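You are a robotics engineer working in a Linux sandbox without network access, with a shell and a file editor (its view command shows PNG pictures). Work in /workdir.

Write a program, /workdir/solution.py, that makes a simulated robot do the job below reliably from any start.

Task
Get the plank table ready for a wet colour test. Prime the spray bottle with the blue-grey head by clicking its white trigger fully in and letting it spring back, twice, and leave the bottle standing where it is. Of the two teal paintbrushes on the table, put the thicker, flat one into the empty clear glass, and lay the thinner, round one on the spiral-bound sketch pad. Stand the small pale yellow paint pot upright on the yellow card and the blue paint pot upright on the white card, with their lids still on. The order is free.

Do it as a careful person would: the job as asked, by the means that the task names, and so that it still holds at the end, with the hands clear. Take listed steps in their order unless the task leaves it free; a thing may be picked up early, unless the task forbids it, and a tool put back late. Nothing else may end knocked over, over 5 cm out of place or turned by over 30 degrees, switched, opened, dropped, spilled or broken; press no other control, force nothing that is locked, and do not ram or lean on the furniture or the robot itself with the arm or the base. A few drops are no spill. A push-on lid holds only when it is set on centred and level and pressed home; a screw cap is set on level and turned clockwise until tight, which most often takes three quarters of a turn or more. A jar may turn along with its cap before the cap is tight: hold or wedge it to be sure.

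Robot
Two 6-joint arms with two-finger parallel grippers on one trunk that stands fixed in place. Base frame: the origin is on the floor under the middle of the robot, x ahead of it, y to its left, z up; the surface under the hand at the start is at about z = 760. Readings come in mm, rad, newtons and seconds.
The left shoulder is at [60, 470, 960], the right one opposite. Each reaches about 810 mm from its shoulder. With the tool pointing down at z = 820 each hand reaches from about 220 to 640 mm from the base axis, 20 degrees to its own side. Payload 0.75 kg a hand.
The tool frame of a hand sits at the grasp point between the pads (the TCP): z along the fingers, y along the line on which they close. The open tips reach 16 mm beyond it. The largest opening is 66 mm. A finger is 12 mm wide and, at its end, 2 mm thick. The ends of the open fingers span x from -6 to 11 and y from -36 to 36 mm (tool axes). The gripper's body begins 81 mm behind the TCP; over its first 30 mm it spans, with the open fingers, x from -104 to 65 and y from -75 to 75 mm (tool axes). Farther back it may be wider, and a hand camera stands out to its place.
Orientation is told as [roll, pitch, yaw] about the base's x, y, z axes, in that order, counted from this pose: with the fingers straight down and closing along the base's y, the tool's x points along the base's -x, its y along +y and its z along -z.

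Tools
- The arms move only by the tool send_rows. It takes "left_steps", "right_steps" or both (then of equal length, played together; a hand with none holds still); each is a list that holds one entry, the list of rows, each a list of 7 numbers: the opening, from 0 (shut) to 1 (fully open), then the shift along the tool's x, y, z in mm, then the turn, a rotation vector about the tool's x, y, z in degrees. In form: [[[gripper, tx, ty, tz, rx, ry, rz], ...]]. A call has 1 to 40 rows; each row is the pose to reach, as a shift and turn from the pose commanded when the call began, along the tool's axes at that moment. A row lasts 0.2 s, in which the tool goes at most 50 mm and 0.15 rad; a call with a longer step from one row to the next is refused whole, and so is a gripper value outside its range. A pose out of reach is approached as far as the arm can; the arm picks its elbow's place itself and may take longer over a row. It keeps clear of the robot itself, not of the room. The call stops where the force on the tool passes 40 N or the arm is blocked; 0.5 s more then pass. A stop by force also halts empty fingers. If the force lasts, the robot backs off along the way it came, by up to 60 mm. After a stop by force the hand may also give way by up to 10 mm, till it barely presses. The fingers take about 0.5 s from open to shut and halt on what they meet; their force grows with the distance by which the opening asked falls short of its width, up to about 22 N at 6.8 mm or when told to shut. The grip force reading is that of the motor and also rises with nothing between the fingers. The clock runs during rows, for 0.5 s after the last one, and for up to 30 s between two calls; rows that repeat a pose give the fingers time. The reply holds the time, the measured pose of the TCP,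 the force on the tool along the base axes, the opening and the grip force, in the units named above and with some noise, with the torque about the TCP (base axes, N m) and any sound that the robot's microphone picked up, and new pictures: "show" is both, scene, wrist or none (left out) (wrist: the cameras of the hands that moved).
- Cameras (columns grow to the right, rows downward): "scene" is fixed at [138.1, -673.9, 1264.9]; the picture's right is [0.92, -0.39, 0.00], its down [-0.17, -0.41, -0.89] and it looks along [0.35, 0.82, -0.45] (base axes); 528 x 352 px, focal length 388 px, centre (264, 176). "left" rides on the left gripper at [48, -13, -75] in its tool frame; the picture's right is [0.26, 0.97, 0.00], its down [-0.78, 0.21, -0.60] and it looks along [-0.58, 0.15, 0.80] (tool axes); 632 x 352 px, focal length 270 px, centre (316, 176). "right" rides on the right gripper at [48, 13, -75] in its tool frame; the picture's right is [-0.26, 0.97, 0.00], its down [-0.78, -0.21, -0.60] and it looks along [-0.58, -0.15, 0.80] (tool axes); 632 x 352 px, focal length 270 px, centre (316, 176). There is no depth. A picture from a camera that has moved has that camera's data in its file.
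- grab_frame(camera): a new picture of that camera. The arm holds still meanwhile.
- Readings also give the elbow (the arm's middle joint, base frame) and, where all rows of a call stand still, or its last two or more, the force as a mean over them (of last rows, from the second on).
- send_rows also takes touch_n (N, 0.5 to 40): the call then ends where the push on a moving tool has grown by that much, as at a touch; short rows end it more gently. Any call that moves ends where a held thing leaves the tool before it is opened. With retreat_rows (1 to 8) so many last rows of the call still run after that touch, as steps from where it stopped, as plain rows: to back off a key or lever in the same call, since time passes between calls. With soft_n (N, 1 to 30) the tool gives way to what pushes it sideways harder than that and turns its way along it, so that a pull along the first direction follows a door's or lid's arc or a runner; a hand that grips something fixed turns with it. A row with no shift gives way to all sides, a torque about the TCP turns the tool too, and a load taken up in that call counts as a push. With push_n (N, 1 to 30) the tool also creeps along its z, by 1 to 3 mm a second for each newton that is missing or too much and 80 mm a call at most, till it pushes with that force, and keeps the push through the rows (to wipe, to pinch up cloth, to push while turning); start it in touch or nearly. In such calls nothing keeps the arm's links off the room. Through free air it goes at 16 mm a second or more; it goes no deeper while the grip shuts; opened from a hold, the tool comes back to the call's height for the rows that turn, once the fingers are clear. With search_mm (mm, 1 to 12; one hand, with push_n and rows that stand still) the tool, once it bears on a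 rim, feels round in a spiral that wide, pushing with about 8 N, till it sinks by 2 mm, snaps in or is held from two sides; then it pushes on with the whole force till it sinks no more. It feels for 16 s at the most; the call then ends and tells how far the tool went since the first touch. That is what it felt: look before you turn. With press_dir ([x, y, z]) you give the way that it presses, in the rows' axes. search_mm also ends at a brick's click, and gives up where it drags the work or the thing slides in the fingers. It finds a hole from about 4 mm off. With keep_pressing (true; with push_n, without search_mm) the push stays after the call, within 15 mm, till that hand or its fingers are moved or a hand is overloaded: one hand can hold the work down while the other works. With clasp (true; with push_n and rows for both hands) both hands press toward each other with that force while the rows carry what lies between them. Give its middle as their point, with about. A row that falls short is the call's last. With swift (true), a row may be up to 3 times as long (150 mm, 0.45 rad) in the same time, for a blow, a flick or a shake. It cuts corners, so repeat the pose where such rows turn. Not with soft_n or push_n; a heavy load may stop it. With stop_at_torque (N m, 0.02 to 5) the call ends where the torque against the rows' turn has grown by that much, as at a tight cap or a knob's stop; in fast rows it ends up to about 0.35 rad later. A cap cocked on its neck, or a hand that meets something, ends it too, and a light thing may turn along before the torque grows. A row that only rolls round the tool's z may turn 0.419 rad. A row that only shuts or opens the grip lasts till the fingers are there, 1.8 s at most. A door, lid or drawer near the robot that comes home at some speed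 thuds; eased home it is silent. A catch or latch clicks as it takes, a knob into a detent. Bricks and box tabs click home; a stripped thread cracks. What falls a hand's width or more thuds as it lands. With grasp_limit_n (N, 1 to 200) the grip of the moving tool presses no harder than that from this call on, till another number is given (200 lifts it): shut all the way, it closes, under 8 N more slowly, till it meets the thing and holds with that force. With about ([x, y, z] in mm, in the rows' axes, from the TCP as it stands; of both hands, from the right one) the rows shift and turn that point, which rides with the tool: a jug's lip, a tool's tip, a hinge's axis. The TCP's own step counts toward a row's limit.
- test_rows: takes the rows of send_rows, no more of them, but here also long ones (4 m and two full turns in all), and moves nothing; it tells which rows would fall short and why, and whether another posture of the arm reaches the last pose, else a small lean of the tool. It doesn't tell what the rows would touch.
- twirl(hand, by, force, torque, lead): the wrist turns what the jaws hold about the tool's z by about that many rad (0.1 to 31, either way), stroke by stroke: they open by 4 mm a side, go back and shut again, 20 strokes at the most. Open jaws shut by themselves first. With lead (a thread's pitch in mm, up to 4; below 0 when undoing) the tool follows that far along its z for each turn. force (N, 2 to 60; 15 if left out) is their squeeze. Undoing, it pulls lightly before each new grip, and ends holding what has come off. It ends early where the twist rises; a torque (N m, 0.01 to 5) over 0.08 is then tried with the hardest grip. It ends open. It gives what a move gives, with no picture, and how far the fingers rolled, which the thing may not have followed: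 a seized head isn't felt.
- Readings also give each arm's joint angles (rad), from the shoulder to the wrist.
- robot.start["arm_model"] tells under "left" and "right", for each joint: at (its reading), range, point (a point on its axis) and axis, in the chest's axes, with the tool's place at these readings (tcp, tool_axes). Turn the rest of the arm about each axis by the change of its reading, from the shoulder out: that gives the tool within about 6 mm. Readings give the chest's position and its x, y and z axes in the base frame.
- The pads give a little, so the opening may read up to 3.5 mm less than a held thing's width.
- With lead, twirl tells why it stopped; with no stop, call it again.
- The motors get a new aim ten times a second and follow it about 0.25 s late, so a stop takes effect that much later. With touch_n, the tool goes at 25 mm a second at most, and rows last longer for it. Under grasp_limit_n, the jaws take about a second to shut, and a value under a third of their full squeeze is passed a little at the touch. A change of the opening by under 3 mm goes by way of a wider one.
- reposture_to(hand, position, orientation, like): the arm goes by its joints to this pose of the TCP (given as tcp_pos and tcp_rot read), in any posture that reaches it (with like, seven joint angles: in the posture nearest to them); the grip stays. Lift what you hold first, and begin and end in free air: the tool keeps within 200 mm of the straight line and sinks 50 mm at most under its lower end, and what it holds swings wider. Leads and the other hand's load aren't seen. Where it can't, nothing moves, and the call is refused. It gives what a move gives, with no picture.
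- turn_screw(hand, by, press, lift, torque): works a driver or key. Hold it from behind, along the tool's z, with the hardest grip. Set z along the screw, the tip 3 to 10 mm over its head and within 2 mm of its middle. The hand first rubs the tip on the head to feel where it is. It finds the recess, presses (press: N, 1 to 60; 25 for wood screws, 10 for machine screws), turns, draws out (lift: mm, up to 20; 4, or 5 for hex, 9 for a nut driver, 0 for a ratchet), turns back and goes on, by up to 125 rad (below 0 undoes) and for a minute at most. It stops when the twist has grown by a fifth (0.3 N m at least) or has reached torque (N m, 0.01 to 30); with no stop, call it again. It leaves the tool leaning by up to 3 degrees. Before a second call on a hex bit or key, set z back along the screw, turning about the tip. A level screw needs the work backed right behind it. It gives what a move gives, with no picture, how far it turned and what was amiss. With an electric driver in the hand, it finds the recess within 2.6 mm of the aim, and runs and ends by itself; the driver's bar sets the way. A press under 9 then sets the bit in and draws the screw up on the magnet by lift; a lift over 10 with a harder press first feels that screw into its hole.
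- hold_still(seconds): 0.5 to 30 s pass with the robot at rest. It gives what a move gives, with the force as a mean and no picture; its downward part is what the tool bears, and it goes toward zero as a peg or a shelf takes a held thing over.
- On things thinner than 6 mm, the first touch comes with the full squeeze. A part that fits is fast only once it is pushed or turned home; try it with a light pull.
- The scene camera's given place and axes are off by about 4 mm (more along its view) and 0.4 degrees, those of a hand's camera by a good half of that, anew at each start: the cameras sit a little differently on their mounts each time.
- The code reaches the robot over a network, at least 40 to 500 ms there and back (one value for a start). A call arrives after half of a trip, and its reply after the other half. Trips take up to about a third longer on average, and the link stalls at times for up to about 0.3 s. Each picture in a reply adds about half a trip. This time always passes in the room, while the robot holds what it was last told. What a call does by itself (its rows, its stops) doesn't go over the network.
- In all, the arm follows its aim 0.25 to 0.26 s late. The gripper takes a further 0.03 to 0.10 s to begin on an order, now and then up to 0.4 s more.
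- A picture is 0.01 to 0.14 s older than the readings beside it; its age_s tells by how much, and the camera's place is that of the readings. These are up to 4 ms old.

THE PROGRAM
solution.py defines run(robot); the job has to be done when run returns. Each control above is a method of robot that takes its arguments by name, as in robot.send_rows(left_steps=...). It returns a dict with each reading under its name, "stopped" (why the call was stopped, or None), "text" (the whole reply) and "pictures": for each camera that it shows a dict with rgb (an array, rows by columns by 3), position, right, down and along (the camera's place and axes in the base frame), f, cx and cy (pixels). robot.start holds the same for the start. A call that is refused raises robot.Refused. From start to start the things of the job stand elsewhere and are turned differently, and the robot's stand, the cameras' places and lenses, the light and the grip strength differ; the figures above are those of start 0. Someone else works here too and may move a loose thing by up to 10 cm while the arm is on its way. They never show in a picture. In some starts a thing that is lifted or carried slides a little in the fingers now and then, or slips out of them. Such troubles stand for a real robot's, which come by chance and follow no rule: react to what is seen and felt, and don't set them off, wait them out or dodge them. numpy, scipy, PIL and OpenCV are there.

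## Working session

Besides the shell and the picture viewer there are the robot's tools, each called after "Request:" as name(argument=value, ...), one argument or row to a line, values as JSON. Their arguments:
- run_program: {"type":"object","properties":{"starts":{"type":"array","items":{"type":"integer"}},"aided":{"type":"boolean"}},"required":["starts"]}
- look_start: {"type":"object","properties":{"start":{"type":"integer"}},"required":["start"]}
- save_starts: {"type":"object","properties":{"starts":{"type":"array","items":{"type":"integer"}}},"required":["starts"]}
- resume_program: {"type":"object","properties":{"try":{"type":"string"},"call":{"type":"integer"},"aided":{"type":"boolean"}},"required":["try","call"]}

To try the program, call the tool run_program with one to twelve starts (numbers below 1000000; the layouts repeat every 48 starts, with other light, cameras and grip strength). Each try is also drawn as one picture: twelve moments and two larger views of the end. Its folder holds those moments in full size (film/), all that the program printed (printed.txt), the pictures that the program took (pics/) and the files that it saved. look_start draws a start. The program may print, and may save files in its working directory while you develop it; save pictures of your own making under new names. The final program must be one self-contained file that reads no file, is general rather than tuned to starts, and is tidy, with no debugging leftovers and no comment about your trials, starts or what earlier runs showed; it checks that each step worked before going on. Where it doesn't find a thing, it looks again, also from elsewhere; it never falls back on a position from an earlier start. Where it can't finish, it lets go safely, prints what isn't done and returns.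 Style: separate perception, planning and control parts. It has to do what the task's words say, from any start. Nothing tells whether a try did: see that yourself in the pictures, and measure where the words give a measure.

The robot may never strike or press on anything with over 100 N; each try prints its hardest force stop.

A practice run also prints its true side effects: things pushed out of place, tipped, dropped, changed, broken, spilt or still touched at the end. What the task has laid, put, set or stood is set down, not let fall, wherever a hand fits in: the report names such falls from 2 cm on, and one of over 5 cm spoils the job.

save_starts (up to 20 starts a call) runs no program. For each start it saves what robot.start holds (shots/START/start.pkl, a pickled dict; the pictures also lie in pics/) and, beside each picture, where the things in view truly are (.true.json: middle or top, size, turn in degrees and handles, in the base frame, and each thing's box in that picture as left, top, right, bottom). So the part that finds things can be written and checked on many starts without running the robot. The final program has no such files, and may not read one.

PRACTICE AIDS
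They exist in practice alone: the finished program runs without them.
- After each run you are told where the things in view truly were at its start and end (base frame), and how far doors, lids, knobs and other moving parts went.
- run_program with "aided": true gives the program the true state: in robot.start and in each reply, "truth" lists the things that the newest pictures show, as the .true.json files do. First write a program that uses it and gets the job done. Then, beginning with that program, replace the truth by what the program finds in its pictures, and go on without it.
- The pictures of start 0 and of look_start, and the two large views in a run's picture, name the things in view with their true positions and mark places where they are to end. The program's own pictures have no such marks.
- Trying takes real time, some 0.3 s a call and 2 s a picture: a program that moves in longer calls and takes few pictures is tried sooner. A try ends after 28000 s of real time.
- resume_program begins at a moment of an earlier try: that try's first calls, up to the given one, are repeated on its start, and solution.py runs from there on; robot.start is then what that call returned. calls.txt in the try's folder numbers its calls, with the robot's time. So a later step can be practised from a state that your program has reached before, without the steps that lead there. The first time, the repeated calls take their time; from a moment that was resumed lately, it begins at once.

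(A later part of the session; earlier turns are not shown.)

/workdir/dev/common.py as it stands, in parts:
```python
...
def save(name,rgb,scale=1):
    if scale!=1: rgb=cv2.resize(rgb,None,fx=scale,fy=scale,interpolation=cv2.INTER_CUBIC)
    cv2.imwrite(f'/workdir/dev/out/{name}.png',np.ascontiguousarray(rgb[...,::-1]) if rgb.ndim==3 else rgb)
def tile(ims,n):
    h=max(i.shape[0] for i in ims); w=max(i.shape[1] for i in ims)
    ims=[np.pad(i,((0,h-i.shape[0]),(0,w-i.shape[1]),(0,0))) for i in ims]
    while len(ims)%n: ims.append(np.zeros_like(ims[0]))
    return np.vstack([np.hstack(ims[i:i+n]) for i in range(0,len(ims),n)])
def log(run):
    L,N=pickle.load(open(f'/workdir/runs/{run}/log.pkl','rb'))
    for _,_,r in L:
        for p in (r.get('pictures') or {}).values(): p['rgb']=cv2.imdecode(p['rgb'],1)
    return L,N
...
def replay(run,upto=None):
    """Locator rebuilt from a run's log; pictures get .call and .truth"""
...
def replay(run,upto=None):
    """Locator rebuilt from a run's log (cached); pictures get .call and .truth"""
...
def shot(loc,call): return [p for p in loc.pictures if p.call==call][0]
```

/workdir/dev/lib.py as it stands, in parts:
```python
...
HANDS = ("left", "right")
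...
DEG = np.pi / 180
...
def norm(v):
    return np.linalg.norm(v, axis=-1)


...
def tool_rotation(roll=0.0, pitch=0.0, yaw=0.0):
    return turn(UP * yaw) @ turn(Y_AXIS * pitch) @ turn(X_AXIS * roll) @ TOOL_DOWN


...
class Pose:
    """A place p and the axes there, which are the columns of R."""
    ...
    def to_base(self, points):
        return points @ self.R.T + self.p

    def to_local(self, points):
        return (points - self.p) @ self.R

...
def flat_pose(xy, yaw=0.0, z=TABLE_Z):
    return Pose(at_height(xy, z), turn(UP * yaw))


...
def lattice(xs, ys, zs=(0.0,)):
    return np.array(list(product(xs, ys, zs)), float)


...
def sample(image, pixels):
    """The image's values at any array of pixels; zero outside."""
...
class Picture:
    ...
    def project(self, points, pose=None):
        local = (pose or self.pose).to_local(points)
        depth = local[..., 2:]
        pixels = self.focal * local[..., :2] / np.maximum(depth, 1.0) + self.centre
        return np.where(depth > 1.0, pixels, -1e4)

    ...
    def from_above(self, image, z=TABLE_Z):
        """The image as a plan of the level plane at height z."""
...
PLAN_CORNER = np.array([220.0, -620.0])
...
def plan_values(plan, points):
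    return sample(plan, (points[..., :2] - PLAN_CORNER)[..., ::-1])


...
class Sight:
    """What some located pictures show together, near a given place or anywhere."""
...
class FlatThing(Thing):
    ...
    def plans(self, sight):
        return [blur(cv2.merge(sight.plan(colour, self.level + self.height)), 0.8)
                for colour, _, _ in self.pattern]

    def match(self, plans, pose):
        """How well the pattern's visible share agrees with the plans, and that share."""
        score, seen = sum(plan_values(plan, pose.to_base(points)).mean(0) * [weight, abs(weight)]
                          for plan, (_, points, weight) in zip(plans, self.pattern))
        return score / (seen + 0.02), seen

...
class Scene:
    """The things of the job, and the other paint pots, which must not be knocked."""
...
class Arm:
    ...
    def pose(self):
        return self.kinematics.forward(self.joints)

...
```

View /workdir/dev/out/a.png

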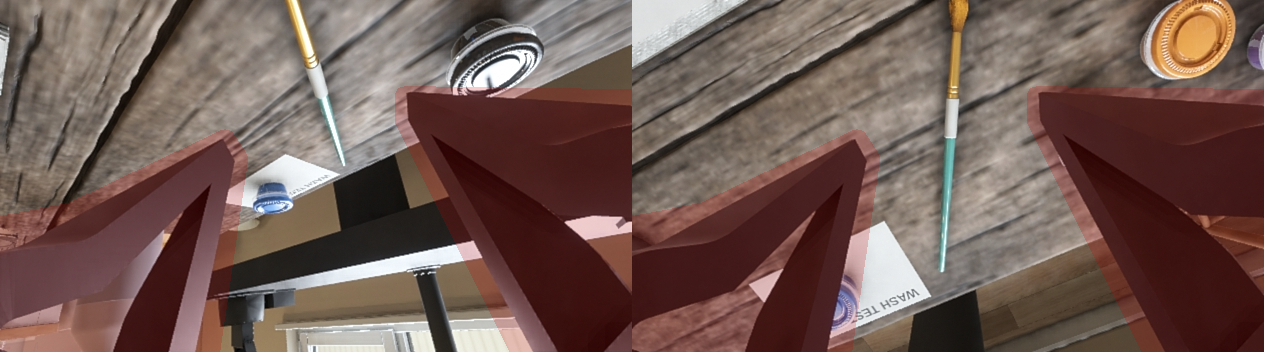

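Request:
run_program(
  starts=[0,2,3,6,7,9],
  aided=true,
)

```text
start 0: the program ran to its end; ended at 108 s after 41 calls; force stops 0; side effects: none; picture: runs/011_start0/film.png
truly, at the start (base frame, mm): spray bottle trigger middle [485.0, 78.0, 928.0], turned to -0.0 degrees (shut 0.0, open 20.0); flat paintbrush middle [375.0, 290.0, 767.0], turned -90.0 degrees; mixing glass middle [572.0, 73.0, 797.0], turned 6.0 degrees; round paintbrush middle [395.0, -220.0, 764.0], turned -21.0 degrees; sketch pad middle [657.0, -101.0, 769.0], turned -173.0 degrees; paint pot middle [450.0, 200.0, 770.0], turned 90.0 degrees; painting card middle [373.0, 102.0, 760.0], turned 96.0 degrees; paint pot middle [470.0, -90.0, 770.0], turned 90.0 degrees; painting card middle [379.0, -89.0, 760.0], turned -100.0 degrees; paint pot lid middle [470.0, -90.0, 781.0], turned 90.0 degrees; water spray bottle middle [485.0, 51.0, 864.0], turned 90.0 degrees; paint pot lid middle [420.0, -315.0, 781.0], turned -69.0 degrees; paint pot middle [420.0, -315.0, 770.0], turned -69.0 degrees; paint pot lid middle [455.0, -380.0, 781.0], turned -136.0 degrees; paint pot middle [455.0, -380.0, 770.0], turned -136.0 degrees; paint pot lid middle [425.0, -440.0, 781.0], turned 157.0 degrees
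truly, at the end (base frame, mm): spray bottle trigger middle [483.0, 80.0, 928.0], turned to -0.0 degrees (shut 0.0, open 20.0); flat paintbrush middle [375.0, 290.0, 767.0], turned -90.0 degrees; mixing glass middle [572.0, 73.0, 797.0], turned 6.0 degrees; round paintbrush middle [395.0, -220.0, 764.0], turned -21.0 degrees; sketch pad middle [657.0, -101.0, 769.0], turned -173.0 degrees; paint pot middle [450.0, 200.0, 770.0], turned 90.0 degrees; painting card middle [373.0, 102.0, 760.0], turned 96.0 degrees; paint pot middle [470.0, -90.0, 770.0], turned 90.0 degrees; painting card middle [379.0, -89.0, 760.0], turned -100.0 degrees; water spray bottle middle [485.0, 53.0, 864.0], turned 93.0 degrees; paint pot lid middle [450.0, 200.0, 781.0], turned 90.0 degrees; paint pot lid middle [450.0, -500.0, 781.0], turned 90.0 degrees; paint pot lid middle [425.0, -440.0, 781.0], turned 157.0 degrees; ink pad middle [415.0, -595.0, 766.0], turned 94.0 degrees; paint pot middle [425.0, -440.0, 770.0], turned 157.0 degrees; paint pot lid middle [455.0, -380.0, 781.0], turned -136.0 degrees
truly, parts that move: spray bottle trigger turns from 0 (shut) to 20 (open) degrees: -0 at the start, -0 to 20 on the way, -0 at the end; top page turns from 0 (shut) to 182 (open) degrees: -0 at the start, -0 to -0 on the way, -0 at the end
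cpu 28.5

start 2: the program ran to its end; ended at 157 s after 57 calls; force stops 0; side effects: none; picture: runs/011_start2/film.png
truly, at the start (base frame, mm): spray bottle trigger middle [485.0, 78.0, 928.0], turned to -0.0 degrees (shut 0.0, open 20.0); flat paintbrush middle [425.0, 334.0, 767.0], turned -8.0 degrees; mixing glass middle [661.0, 174.0, 797.0], turned -171.0 degrees; round paintbrush middle [453.0, -230.0, 764.0], turned 150.0 degrees; sketch pad middle [618.0, -86.0, 769.0], turned 8.0 degrees; paint pot middle [450.0, 200.0, 770.0], turned 90.0 degrees; painting card middle [390.0, 180.0, 760.0], turned 90.0 degrees; paint pot middle [470.0, -90.0, 770.0], turned 90.0 degrees; painting card middle [376.0, 11.0, 760.0], turned -97.0 degrees; water spray bottle middle [485.0, 51.0, 864.0], turned 90.0 degrees; paint pot lid middle [470.0, -90.0, 781.0], turned 90.0 degrees; paint pot lid middle [450.0, 200.0, 781.0], turned 90.0 degrees; paint pot lid middle [420.0, -315.0, 781.0], turned -69.0 degrees; paint pot middle [420.0, -315.0, 770.0], turned -69.0 degrees; top page middle [617.0, -89.0, 772.0], turned to -0.0 degrees (shut 0.0, open 182.0)
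truly, at the end (base frame, mm): spray bottle trigger middle [476.0, 81.0, 928.0], turned to -0.0 degrees (shut 0.0, open 20.0); flat paintbrush middle [425.0, 334.0, 767.0], turned -8.0 degrees; mixing glass middle [661.0, 174.0, 797.0], turned -171.0 degrees; round paintbrush middle [453.0, -230.0, 764.0], turned 150.0 degrees; sketch pad middle [618.0, -86.0, 769.0], turned 8.0 degrees; paint pot middle [450.0, 200.0, 770.0], turned 90.0 degrees; painting card middle [390.0, 180.0, 760.0], turned 90.0 degrees; paint pot middle [470.0, -90.0, 770.0], turned 90.0 degrees; painting card middle [376.0, 11.0, 760.0], turned -97.0 degrees; water spray bottle middle [481.0, 55.0, 864.0], turned 100.0 degrees; paint pot lid middle [450.0, -500.0, 781.0], turned 90.0 degrees; paint pot lid middle [425.0, -440.0, 781.0], turned 157.0 degrees; paint pot lid middle [450.0, 200.0, 781.0], turned 90.0 degrees; paint pot middle [425.0, -440.0, 770.0], turned 157.0 degrees; ink pad middle [415.0, -595.0, 766.0], turned 94.0 degrees; paint pot lid middle [455.0, -380.0, 781.0], turned -136.0 degrees
truly, parts that move: spray bottle trigger turns from 0 (shut) to 20 (open) degrees: -0 at the start, -0 to 20 on the way, -0 at the end; top page turns from 0 (shut) to 182 (open) degrees: -0 at the start, -0 to -0 on the way, -0 at the end
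cpu 33.4

start 3: the program ran to its end; ended at 110 s after 40 calls; force stops 0; side effects: none; picture: runs/011_start3/film.png
truly, at the start (base frame, mm): spray bottle trigger middle [535.0, 78.0, 928.0], turned to -0.0 degrees (shut 0.0, open 20.0); flat paintbrush middle [478.0, 283.0, 767.0], turned -1.0 degrees; mixing glass middle [634.0, 226.0, 797.0], turned -118.0 degrees; round paintbrush middle [503.0, -230.0, 764.0], turned 143.0 degrees; sketch pad middle [609.0, -182.0, 769.0], turned -180.0 degrees; paint pot middle [500.0, 200.0, 770.0], turned 90.0 degrees; painting card middle [440.0, 180.0, 760.0], turned 90.0 degrees; paint pot middle [520.0, -90.0, 770.0], turned 90.0 degrees; painting card middle [431.0, -82.0, 760.0], turned 93.0 degrees; water spray bottle middle [535.0, 51.0, 864.0], turned 90.0 degrees; paint pot lid middle [520.0, -90.0, 781.0], turned 90.0 degrees; paint pot lid middle [500.0, 200.0, 781.0], turned 90.0 degrees; paint pot lid middle [470.0, -315.0, 781.0], turned -69.0 degrees; paint pot middle [470.0, -315.0, 770.0], turned -69.0 degrees; top page middle [610.0, -180.0, 772.0], turned to -0.0 degrees (shut 0.0, open 182.0); paint pot lid middle [505.0, -380.0, 781.0], turned -136.0 degrees
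truly, at the end (base frame, mm): spray bottle trigger middle [533.0, 77.0, 928.0], turned to -0.0 degrees (shut 0.0, open 20.0); flat paintbrush middle [478.0, 283.0, 767.0], turned -1.0 degrees; mixing glass middle [634.0, 226.0, 797.0], turned -118.0 degrees; round paintbrush middle [503.0, -230.0, 764.0], turned 143.0 degrees; sketch pad middle [609.0, -182.0, 769.0], turned -180.0 degrees; paint pot middle [500.0, 200.0, 770.0], turned 90.0 degrees; painting card middle [440.0, 180.0, 760.0], turned 90.0 degrees; paint pot middle [520.0, -90.0, 770.0], turned 90.0 degrees; painting card middle [431.0, -82.0, 760.0], turned 93.0 degrees; water spray bottle middle [534.0, 51.0, 864.0], turned 92.0 degrees; paint pot lid middle [500.0, 200.0, 781.0], turned 90.0 degrees; paint pot lid middle [475.0, -440.0, 781.0], turned 157.0 degrees; paint pot lid middle [500.0, -500.0, 781.0], turned 90.0 degrees; ink pad middle [465.0, -595.0, 766.0], turned 94.0 degrees; paint pot middle [475.0, -440.0, 770.0], turned 157.0 degrees; paint pot middle [500.0, -500.0, 770.0], turned 90.0 degrees
truly, parts that move: spray bottle trigger turns from 0 (shut) to 20 (open) degrees: -0 at the start, -0 to 20 on the way, -0 at the end; top page turns from 0 (shut) to 182 (open) degrees: -0 at the start, -0 to -0 on the way, -0 at the end
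cpu 27.3

start 6: the program ran to its end; ended at 102 s after 41 calls; force stops 0; side effects: none; picture: runs/011_start6/film.png
truly, at the start (base frame, mm): spray bottle trigger middle [485.0, 128.0, 928.0], turned to -0.0 degrees (shut 0.0, open 20.0); flat paintbrush middle [423.0, 357.0, 767.0], turned 38.0 degrees; mixing glass middle [649.0, 213.0, 797.0], turned -142.0 degrees; round paintbrush middle [397.0, -163.0, 764.0], turned 27.0 degrees; sketch pad middle [634.0, -112.0, 769.0], turned -102.0 degrees; paint pot middle [450.0, 250.0, 770.0], turned 90.0 degrees; painting card middle [390.0, 230.0, 760.0], turned 90.0 degrees; paint pot middle [470.0, -40.0, 770.0], turned 90.0 degrees; painting card middle [390.0, 46.0, 760.0], turned 86.0 degrees; paint pot lid middle [450.0, 250.0, 781.0], turned 90.0 degrees; water spray bottle middle [485.0, 101.0, 864.0], turned 90.0 degrees; paint pot lid middle [470.0, -40.0, 781.0], turned 90.0 degrees; paint pot lid middle [420.0, -265.0, 781.0], turned -69.0 degrees; paint pot middle [420.0, -265.0, 770.0], turned -69.0 degrees; paint pot lid middle [455.0, -330.0, 781.0], turned -136.0 degrees; paint pot middle [455.0, -330.0, 770.0], turned -136.0 degrees
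truly, at the end (base frame, mm): spray bottle trigger middle [482.0, 129.0, 928.0], turned to -0.0 degrees (shut 0.0, open 20.0); flat paintbrush middle [423.0, 357.0, 767.0], turned 38.0 degrees; mixing glass middle [649.0, 213.0, 797.0], turned -142.0 degrees; round paintbrush middle [397.0, -163.0, 764.0], turned 27.0 degrees; sketch pad middle [634.0, -112.0, 769.0], turned -102.0 degrees; paint pot middle [450.0, 250.0, 770.0], turned 90.0 degrees; painting card middle [390.0, 230.0, 760.0], turned 90.0 degrees; paint pot middle [470.0, -40.0, 770.0], turned 90.0 degrees; painting card middle [390.0, 46.0, 760.0], turned 86.0 degrees; water spray bottle middle [484.0, 102.0, 864.0], turned 93.0 degrees; ink pad middle [415.0, -545.0, 766.0], turned 94.0 degrees; paint pot lid middle [450.0, -450.0, 781.0], turned 90.0 degrees; paint pot lid middle [470.0, -40.0, 781.0], turned 90.0 degrees; paint pot lid middle [425.0, -390.0, 781.0], turned 157.0 degrees; paint pot middle [450.0, -450.0, 770.0], turned 90.0 degrees; paint pot middle [425.0, -390.0, 770.0], turned 157.0 degrees
truly, parts that move: spray bottle trigger turns from 0 (shut) to 20 (open) degrees: -0 at the start, -0 to 20 on the way, -0 at the end; top page turns from 0 (shut) to 182 (open) degrees: -0 at the start, -0 to -0 on the way, -0 at the end
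cpu 27.3

start 7: the program ran to its end; ended at 139 s after 45 calls; force stops 0; side effects: none; picture: runs/011_start7/film.png
truly, at the start (base frame, mm): spray bottle trigger middle [485.0, 78.0, 928.0], turned to -0.0 degrees (shut 0.0, open 20.0); flat paintbrush middle [391.0, 304.0, 767.0], turned 33.0 degrees; mixing glass middle [659.0, 110.0, 797.0], turned 110.0 degrees; round paintbrush middle [398.0, -255.0, 764.0], turned -10.0 degrees; sketch pad middle [634.0, -155.0, 769.0], turned 157.0 degrees; paint pot middle [450.0, 200.0, 770.0], turned 90.0 degrees; painting card middle [390.0, 180.0, 760.0], turned 90.0 degrees; paint pot middle [470.0, -90.0, 770.0], turned 90.0 degrees; painting card middle [442.0, -168.0, 760.0], turned 5.0 degrees; water spray bottle middle [485.0, 51.0, 864.0], turned 90.0 degrees; paint pot lid middle [470.0, -90.0, 781.0], turned 90.0 degrees; paint pot lid middle [450.0, 200.0, 781.0], turned 90.0 degrees; paint pot lid middle [420.0, -315.0, 781.0], turned -69.0 degrees; paint pot middle [420.0, -315.0, 770.0], turned -69.0 degrees; paint pot lid middle [455.0, -380.0, 781.0], turned -136.0 degrees; top page middle [636.0, -154.0, 772.0], turned to -0.0 degrees (shut 0.0, open 182.0)
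truly, at the end (base frame, mm): spray bottle trigger middle [477.0, 78.0, 928.0], turned to -0.0 degrees (shut 0.0, open 20.0); flat paintbrush middle [391.0, 304.0, 767.0], turned 33.0 degrees; mixing glass middle [659.0, 110.0, 797.0], turned 110.0 degrees; round paintbrush middle [398.0, -255.0, 764.0], turned -10.0 degrees; sketch pad middle [634.0, -155.0, 769.0], turned 157.0 degrees; paint pot middle [450.0, 200.0, 770.0], turned 90.0 degrees; painting card middle [390.0, 180.0, 760.0], turned 90.0 degrees; paint pot middle [470.0, -90.0, 770.0], turned 90.0 degrees; painting card middle [442.0, -168.0, 760.0], turned 5.0 degrees; water spray bottle middle [481.0, 52.0, 864.0], turned 97.0 degrees; paint pot lid middle [450.0, 200.0, 781.0], turned 90.0 degrees; paint pot lid middle [470.0, -90.0, 781.0], turned 90.0 degrees; paint pot lid middle [450.0, -500.0, 781.0], turned 90.0 degrees; paint pot lid middle [425.0, -440.0, 781.0], turned 157.0 degrees; ink pad middle [415.0, -595.0, 766.0], turned 94.0 degrees; paint pot middle [450.0, -500.0, 770.0], turned 90.0 degrees
truly, parts that move: spray bottle trigger turns from 0 (shut) to 20 (open) degrees: -0 at the start, -0 to 20 on the way, -0 at the end; top page turns from 0 (shut) to 182 (open) degrees: -0 at the start, -0 to -0 on the way, -0 at the end
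cpu 28.0

start 9: the program ran to its end; ended at 135 s after 49 calls; force stops 0; side effects: none; picture: runs/011_start9/film.png
truly, at the start (base frame, mm): spray bottle trigger middle [485.0, 78.0, 928.0], turned to -0.0 degrees (shut 0.0, open 20.0); flat paintbrush middle [435.0, 284.0, 767.0], turned -20.0 degrees; mixing glass middle [585.0, 281.0, 797.0], turned 157.0 degrees; round paintbrush middle [358.0, -283.0, 764.0], turned 82.0 degrees; sketch pad middle [559.0, -182.0, 769.0], turned -180.0 degrees; paint pot middle [450.0, 200.0, 770.0], turned 90.0 degrees; painting card middle [390.0, 180.0, 760.0], turned 90.0 degrees; paint pot middle [470.0, -90.0, 770.0], turned 90.0 degrees; painting card middle [393.0, -15.0, 760.0], turned -95.0 degrees; paint pot lid middle [450.0, 200.0, 781.0], turned 90.0 degrees; paint pot lid middle [470.0, -90.0, 781.0], turned 90.0 degrees; water spray bottle middle [485.0, 51.0, 864.0], turned 90.0 degrees; paint pot lid middle [420.0, -315.0, 781.0], turned -69.0 degrees; paint pot middle [420.0, -315.0, 770.0], turned -69.0 degrees; top page middle [560.0, -180.0, 772.0], turned to -0.0 degrees (shut 0.0, open 182.0); paint pot lid middle [455.0, -380.0, 781.0], turned -136.0 degrees
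truly, at the end (base frame, mm): spray bottle trigger middle [480.0, 78.0, 928.0], turned to -0.0 degrees (shut 0.0, open 20.0); flat paintbrush middle [435.0, 284.0, 767.0], turned -20.0 degrees; mixing glass middle [585.0, 281.0, 797.0], turned 157.0 degrees; round paintbrush middle [358.0, -283.0, 764.0], turned 82.0 degrees; sketch pad middle [559.0, -182.0, 769.0], turned -180.0 degrees; paint pot middle [450.0, 200.0, 770.0], turned 90.0 degrees; painting card middle [390.0, 180.0, 760.0], turned 90.0 degrees; paint pot middle [470.0, -90.0, 770.0], turned 90.0 degrees; painting card middle [393.0, -15.0, 760.0], turned -95.0 degrees; water spray bottle middle [482.0, 51.0, 864.0], turned 95.0 degrees; paint pot lid middle [450.0, 200.0, 781.0], turned 90.0 degrees; paint pot lid middle [470.0, -90.0, 781.0], turned 90.0 degrees; paint pot lid middle [450.0, -500.0, 781.0], turned 90.0 degrees; paint pot lid middle [425.0, -440.0, 781.0], turned 157.0 degrees; ink pad middle [415.0, -595.0, 766.0], turned 94.0 degrees; paint pot middle [450.0, -500.0, 770.0], turned 90.0 degrees
truly, parts that move: spray bottle trigger turns from 0 (shut) to 20 (open) degrees: -0 at the start, -0 to 20 on the way, -0 at the end; top page turns from 0 (shut) to 182 (open) degrees: -0 at the start, -0 to -0 on the way, -0 at the end
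cpu 29.9
```

```bash
cd /workdir; cat > dev/t2.py <<'E'
import sys; sys.path.insert(0,'dev')
from common import *
for run in sys.argv[1:]:
    L,N=log(run); print(run)
    for c,(n,kw,r) in enumerate(L):
        if c>=26 and r.get('pictures') and n=='send_rows':
            T={t['name']:t for t in r.get('truth',[])}; b=T.get('water spray bottle',{}); t=T.get('spray bottle trigger',{})
            print(c,r.get('left_opening'),r.get('left_grasp_force'),r.get('left_tcp_pos'),'|',b.get('centre'),b.get('yaw'),b.get('tilt'),'|',t.get('now'),r.get('heard') or '')
E
python dev/t2.py 011_start2 011_start7 | cut -c1-100; for s in 2 7 9; do grep "found\|at bottle\|SETB" runs/011_start$s/dbg.txt; done
```

```text
011_start2
26 66.2 0.0 [334.1, 527.7, 1051.6] | None None None | -0.0 
27 66.2 0.1 [333.3, 527.8, 1051.5] | [485.0, 51.0, 864.0] 90.0 0 | -0.0 
28 66.2 0.1 [333.0, 527.8, 1051.5] | [485.0, 51.0, 864.0] 90.0 0 | -0.0 
30 66.2 0.1 [332.6, 527.7, 1051.6] | [485.0, 51.0, 864.0] 90.0 0 | -0.0 
32 66.2 0.0 [332.4, 527.8, 1051.8] | [485.0, 51.0, 864.0] 90.0 0 | -0.0 
33 66.2 0.0 [332.2, 527.8, 1051.9] | [485.0, 51.0, 864.0] 90.0 0 | -0.0 
34 66.2 0.0 [332.1, 527.8, 1052.0] | [485.0, 60.0, 866.0] 92.0 3 | 20.0 click
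35 66.2 0.0 [332.0, 528.0, 1052.3] | [484.0, 53.0, 864.0] 94.0 0 | -0.0 
37 66.2 0.1 [331.8, 528.0, 1052.6] | [484.0, 53.0, 864.0] 94.0 0 | -0.0 
38 66.2 0.1 [331.8, 528.1, 1053.0] | None None None | -0.0 
39 66.2 0.1 [331.7, 528.1, 1053.2] | None None None | -0.0 
40 66.2 0.0 [331.6, 528.1, 1053.3] | None None None | -0.0 
41 66.2 0.2 [448.0, 142.8, 1000.7] | [484.0, 53.0, 864.0] 94.0 0 | -0.0 
42 66.2 0.1 [417.5, 56.1, 980.1] | [484.0, 53.0, 864.0] 94.0 0 | -0.0 
44 66.2 0.1 [416.5, 130.3, 997.4] | [484.0, 53.0, 864.0] 94.0 0 | -0.0 
45 66.2 0.1 [432.6, 77.3, 1018.0] | [484.0, 53.0, 864.0] 94.0 0 | -0.0 
46 66.2 0.1 [417.5, 38.5, 942.4] | [484.0, 53.0, 864.0] 94.0 0 | -0.0 
48 66.2 0.1 [446.6, 42.8, 928.7] | [484.0, 53.0, 864.0] 94.0 0 | -0.0 
50 66.2 0.1 [459.4, 43.4, 929.0] | [484.0, 53.0, 864.0] 94.0 0 | -0.0 
51 66.2 0.0 [476.3, 44.4, 927.1] | [484.0, 53.0, 864.0] 94.0 0 | -0.0 
52 48.2 23.3 [477.2, 43.6, 926.3] | [482.0, 60.0, 866.0] 96.0 2 | 20.0 click
53 66.3 0.1 [478.9, 44.4, 926.2] | [481.0, 55.0, 864.0] 100.0 0 | -0.0 click
54 66.3 0.2 [420.1, 41.1, 935.2] | [481.0, 55.0, 864.0] 100.0 0 | -0.0 
55 66.3 0.1 [441.7, 112.8, 1063.9] | [481.0, 55.0, 864.0] 100.0 0 | -0.0 
56 66.3 0.0 [443.9, 109.7, 1058.7] | [481.0, 55.0, 864.0] 100.0 0 | -0.0 
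011_start7
26 66.4 0.1 [337.6, 521.7, 1051.9] | None None None | -0.0 
27 66.4 0.0 [337.1, 521.7, 1052.1] | [485.0, 51.0, 864.0] 90.0 0 | -0.0 
28 66.4 0.0 [337.0, 521.8, 1052.0] | [485.0, 51.0, 864.0] 90.0 0 | -0.0 
30 66.4 0.0 [336.7, 521.8, 1052.2] | [485.0, 51.0, 864.0] 90.0 0 | -0.0 
32 66.4 0.1 [336.5, 521.8, 1052.4] | [485.0, 51.0, 864.0] 90.0 0 | -0.0 
33 66.4 0.1 [336.4, 521.6, 1052.7] | [485.0, 51.0, 864.0] 90.0 0 | -0.0 
34 66.4 0.0 [336.3, 521.6, 1052.9] | [486.0, 58.0, 864.0] 90.0 1 | 20.0 click
35 66.4 0.1 [336.2, 521.7, 1053.1] | [484.0, 53.0, 864.0] 92.0 0 | -0.0 
37 66.4 0.1 [336.1, 521.7, 1053.3] | [484.0, 56.0, 864.0] 94.0 1 | 20.0 click
38 66.4 0.0 [336.0, 521.7, 1053.4] | [484.0, 52.0, 864.0] 93.0 0 | -0.0 
39 66.4 0.1 [336.0, 521.7, 1053.6] | [481.0, 52.0, 864.0] 97.0 0 | -0.0 
40 66.4 0.0 [335.9, 521.7, 1053.8] | [481.0, 52.0, 864.0] 97.0 0 | -0.0 
41 66.4 0.0 [335.8, 521.7, 1054.0] | None None None | -0.0 
42 66.4 0.1 [335.8, 521.7, 1054.0] | None None None | -0.0 
43 66.4 0.0 [442.8, 128.8, 1000.4] | [481.0, 52.0, 864.0] 97.0 0 | -0.0 
44 66.4 0.1 [416.9, 55.8, 983.9] | [481.0, 52.0, 864.0] 97.0 0 | -0.0 
[23]   found spray bottle (array([485. ,  32.5, 760. ]), 90, 'moved', array([0.2, 1. , 0. ]))
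[29]   found spray bottle (array([485.5,  33. , 760. ]), 90, 'moved', array([0.5, 0.5, 0. ]))
[31]   found spray bottle (array([485. ,  32.8, 760. ]), 90, 'moved', array([-0.5, -0.2,  0. ]))
[33]   at bottle [ 1.5 -0.4  0. ]
[36]   found spray bottle (array([484.5,  34.5, 760. ]), 93, 'moved', array([-0.5,  1.8,  0. ]))
[43]   found spray bottle (array([484.1,  34.5, 760. ]), 93, 'moved', array([-0.4,  0. ,  0. ]))
[47]   found spray bottle (array([484.2,  34.8, 760. ]), 94, 'moved', array([0.1, 0.2, 0. ]))
[49]   found spray bottle (array([484. ,  34.9, 760. ]), 93, 'moved', array([-0.2,  0.1,  0. ]))
[51]   at bottle [ 0.   0.2 -0.1]
[57]   found spray bottle (array([482.2,  36.2, 760. ]), 101, 'moved', array([-1.8,  1.4,  0. ]))
[23]   found spray bottle (array([486.1,  39.8, 760. ]), 92, 'moved', array([0. , 0.4, 0. ]))
[29]   found spray bottle (array([486.5,  40.8, 760. ]), 91, 'moved', array([0.4, 1. , 0. ]))
[31]   found spray bottle (array([486.6,  40.9, 760. ]), 90, 'moved', array([0.1, 0.1, 0. ]))
[33]   at bottle [ 0.3 -0.7 -0.8]
[36]   found spray bottle (array([486. ,  42.8, 760. ]), 92, 'moved', array([-0.6,  1.9,  0. ]))
[45]   found spray bottle (array([483.4,  41.4, 760. ]), 98, 'moved', array([-2.6, -1.4,  0. ]))
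[23]   found spray bottle (array([485.2,  41. , 760. ]), 91, 'moved', array([2.2, 1.5, 0. ]))
[29]   found spray bottle (array([485.8,  40.5, 760. ]), 91, 'moved', array([ 0.5, -0.5,  0. ]))
[31]   found spray bottle (array([485.5,  40.4, 760. ]), 91, 'moved', array([-0.2, -0.1,  0. ]))
[37]   at bottle [0.1 0.  0.8]
[40]   found spray bottle (array([484.4,  40.2, 760. ]), 92, 'moved', array([-1.1, -0.1,  0. ]))
[49]   found spray bottle (array([483.5,  40.5, 760. ]), 95, 'moved', array([-0.9,  0.2,  0. ]))
```

```bash
cd /workdir; cat > dev/t1.py <<'E'
import sys; sys.path.insert(0,'dev')
from common import *; import lib; from lib import *
np.set_printoptions(precision=2)
ims=[]
for run,calls,xy in (('009_start5',(89,91),(421.8,-218)),):
    loc,L,N=replay(run)
    b=Scene().round_brush; pose=flat_pose(xy,150*DEG)
    for c in calls:
        s=Sight([shot(loc,c)],loc.table,pose.p); pl=b.plans(s)
        print(c,b.match(pl,pose),[plan_values(p,pose.to_base(pts)).mean(0) for p,(_,pts,_) in zip(pl,b.pattern)])
        i,j=(pose.p[:2]-PLAN_CORNER).astype(int); sl=np.s_[i-70:i+140,j-90:j+50]
        ims.append(np.uint8(shot(loc,c).from_above(shot(loc,c).rgb,764)[sl]))
        ims.append(np.uint8(np.dstack([pl[4][sl][...,0],pl[0][sl][...,0],pl[3][sl][...,0]])*127+128))
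        px=shot(loc,c).project(pose.to_base(lattice(range(-40,60,12),[0],[5]))); print(sample(s.tints[0],px).T)
save('a',tile(ims,4),2)
E
python dev/t1.py
```

```text
89 (np.float64(0.30408570323584555), np.float64(0.9476241326332092)) [array([-0.48,  1.  ], dtype=float32), array([-0.96,  1.  ], dtype=float32), array([-1.,  1.], dtype=float32), array([0.74, 1.  ], dtype=float32), array([-0.1 ,  0.57], dtype=float32)]
[[-0.11 -0.1  -0.09 -0.1  -0.1  -0.11 -0.15 -0.16 -0.15]
 [ 0.07  0.07  0.07  0.07  0.07  0.07  0.07  0.07  0.07]
 [ 0.68  0.68  0.68  0.68  0.68  0.66  0.63  0.59  0.33]]
91 (np.float64(0.6554495103733301), np.float64(0.9991469001770019)) [array([0.37, 1.  ], dtype=float32), array([-0.9,  1. ], dtype=float32), array([-1.,  1.], dtype=float32), array([0.92, 1.  ], dtype=float32), array([0.43, 1.  ], dtype=float32)]
[[-0.59 -0.59 -0.53 -0.47 -0.36 -0.24 -0.19 -0.19 -0.23]
 [ 0.05  0.06  0.07  0.08  0.08  0.09  0.08  0.08  0.09]
 [ 0.25  0.28  0.33  0.38  0.47  0.66  0.71  0.71  0.52]]
```

View /workdir/dev/out/a.png

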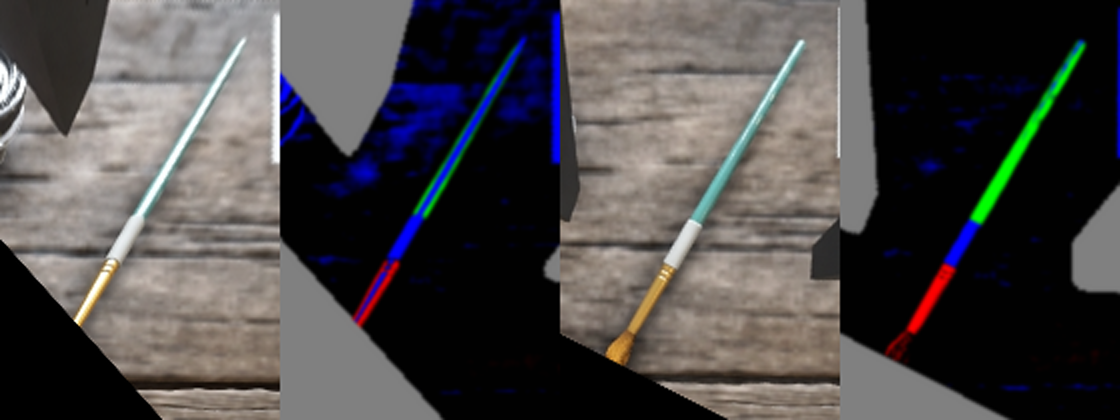

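```bash
cd /workdir; cat > dev/slide.py <<'E'
import sys; sys.path.insert(0,'dev')
from common import *; import lib; from lib import *
for run in sys.argv[1:]:
    L,N=log(run); print(run); last=None
    for c,(n,kw,r) in enumerate(L):
        if n!='send_rows' or not r.get('pictures'): continue
        for h in HANDS:
            if h+'_steps' in kw and r[h+'_opening']<45:
                T=Pose(np.array(r[h+'_tcp_pos']),tool_rotation(*r[h+'_tcp_rot']))
                ts=[t for t in r.get('truth',[]) if t['name'] in('paint pot','flat paintbrush','round paintbrush')]
                t=min(ts,key=lambda t:norm(np.array(t['centre'])-T.p),default=None)
                if t is None or norm(np.array(t['centre'])-T.p)>100: continue
                loc=T.to_local(np.array(t['centre']))
                if last is None or norm(loc-last)>2.5 or r.get('stopped') or r.get('heard'):
                    print('  ',c,t['name'],loc,'tilt',t.get('tilt'),'z',t['centre'][2],'open',r[h+'_opening'],r.get('stopped') or '',r.get('heard') or ''); last=loc
E
python dev/slide.py 009_start{0,1,3,5}; grep -h "aloft\|in hand\|view \['glass'\]" runs/009_start{0,1,3,5}/dbg.txt
```

```text
009_start0
   54 paint pot [ 4.2 -0.2  9.9] tilt 0 z 801.0 open 38.8  
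   59 paint pot [ 4.1 -0.7  7.4] tilt 0 z 771.0 open 38.3  
   81 paint pot [ 2.2 -1.9  6.1] tilt 0 z 776.0 open 38.6  
   112 round paintbrush [-3.3  5.1 16.5] tilt 2 z 764.0 open 6.9  
   115 round paintbrush [-3.9  1.6 18.8] tilt 9 z 866.0 open 6.9  
   119 round paintbrush [-5.2  3.5 20. ] tilt 4 z 785.0 open 6.9  
   138 flat paintbrush [20.3  2.7  9.5] tilt 2 z 767.0 open 10.8  
   140 flat paintbrush [22.9  3.5 10.1] tilt 4 z 924.0 open 10.8  
   141 flat paintbrush [27.5 -5.4 18.7] tilt 64 z 1130.0 open 10.8  
   142 flat paintbrush [27.7 -8.4 20.2] tilt 72 z 984.0 open 10.8  
   183 flat paintbrush [23.7  0.5 13.4] tilt 24 z 991.0 open 10.8  
   184 flat paintbrush [21.8  3.6  9.6] tilt 1 z 828.0 open 10.8  
   201 flat paintbrush [26.3  2.7 10.2] tilt 4 z 924.0 open 10.8  
   202 flat paintbrush [30.3 -5.3 18.6] tilt 63 z 1128.0 open 10.8  
   203 flat paintbrush [31.1 -7.6 20.2] tilt 71 z 980.0 open 10.8  
   221 flat paintbrush [28.9 -9.8 20. ] tilt 70 z 861.0 open 10.8  
009_start1
   56 paint pot [1.6 0.4 6.5] tilt 0 z 806.0 open 38.9  
   76 paint pot [ 4.2  1.7 13.5] tilt 0 z 803.0 open 40.7  
   250 flat paintbrush [24.1 -0.4  9.7] tilt 2 z 767.0 open 10.6  
   252 flat paintbrush [21.7  0.1  8.4] tilt 17 z 890.0 open 10.6  
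   253 flat paintbrush [18.5  6.3  3.3] tilt 67 z 1007.0 open 10.6  
   261 flat paintbrush [17.   9.   3.2] tilt 82 z 964.0 open 10.6  
   364 paint pot [0.2 3.3 9.7] tilt 0 z 803.0 open 39.0  
009_start3
   56 paint pot [-3.   1.6  8.9] tilt 0 z 801.0 open 40.9  
   78 paint pot [ 7.   3.5 10.4] tilt 1 z 800.0 open 41.3  
   95 round paintbrush [ 0.1  1.3 15.3] tilt 1 z 764.0 open 6.1  
   97 round paintbrush [-2.8  3.2 15.1] tilt 4 z 841.0 open 5.6  
   98 round paintbrush [-6.5  1.2 12.9] tilt 1 z 834.0 open 5.6  
   119 flat paintbrush [23.6 -3.5  9.3] tilt 2 z 767.0 open 10.6  
   121 flat paintbrush [21.9 -3.   7.5] tilt 16 z 856.0 open 10.6  
   122 flat paintbrush [18.2  4.7  1.5] tilt 58 z 949.0 open 10.6  
   123 flat paintbrush [19.1  7.5 -0.9] tilt 70 z 946.0 open 10.6  
009_start5
   57 paint pot [ 5.1 -2.6  8.8] tilt 0 z 804.0 open 41.0  
   77 paint pot [ 0.2 -0.2  7.3] tilt 1 z 803.0 open 39.3  
   174 flat paintbrush [20.1 -1.3 11.3] tilt 2 z 767.0 open 10.3  
   176 flat paintbrush [18.6  3.9  4. ] tilt 36 z 893.0 open 10.3  
   177 flat paintbrush [15.   8.2 -0.7] tilt 70 z 950.0 open 10.2  
   183 flat paintbrush [16.4 10.3 -1.4] tilt 70 z 864.0 open 10.2  
[144] view ['glass'] right 4.8
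[147] view ['glass'] right 3.2
[155] view ['glass'] right 5.1
[158] view ['glass'] right 3.2
[164] view ['glass'] right 5.1
[167] view ['glass'] right 3.2
[173] view ['glass'] right 4.8
[176] view ['glass'] right 3.1
[205] view ['glass'] right 4.2
[208] view ['glass'] right 3.2
[216] view ['glass'] right 4.5
[219]       aloft [-23.2  13.    6.6] 0.02
[219]   in hand None
[233]       aloft [265.9  36.2  28.6] 0.56
[252]       aloft [261.9  29.   19. ] 0.71
[255] view ['glass'] right 4.2
[258]       aloft [-19.5  12.    3.8] 0.13
[258]   in hand 24.898045353158924
[262] view ['glass'] right 5.1
[265]       aloft [-12.    8.    0.9] 0.06
[265]   in hand None
[279]       aloft [270.   35.5  26. ] 0.81
[353]       aloft [269.7  38.2  29.5] 0.79
[524]       aloft [269.4  35.2  24.7] 0.81
[125] view ['glass'] right 6.3
[128]       aloft [-8.2  3.8 -0.4] 0.37
[128]   in hand 10.066098709857716
[132] view ['glass'] right 6.2
[135]       aloft [-2.2  0.   0. ] 0.48
[135]   in hand 2.250000000000071
[147]       aloft [292.2  36.   26. ] 0.86
[170]       aloft [291.9  36.   29.1] 0.82
[179] view ['glass'] right 4.5
[182]       aloft [-6.  52.  -3.9] 0.0
[182]   in hand None
[193]       aloft [265.3  28.8  19.4] 0.8
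[214]       aloft [266.9  35.5  25.6] 0.82
[316]       aloft [266.6  35.2  26.4] 0.82
```

```bash
cd /workdir; cat > dev/t1.py <<'E'
import sys; sys.path.insert(0,'dev')
from common import *
ims=[]
for run,cs in (('009_start0',(144,205)),('009_start1',(255,262)),('009_start3',(125,)),('009_start5',(179,))):
    L,N=log(run)
    for c in cs:
        while 'left' not in (L[c][2].get('pictures') or {}): c-=1
        ims.append(L[c][2]['pictures']['left']['rgb'][:,130:500])
save('a',tile(ims,3))
E
python dev/t1.py
```

```text
(no output)
```

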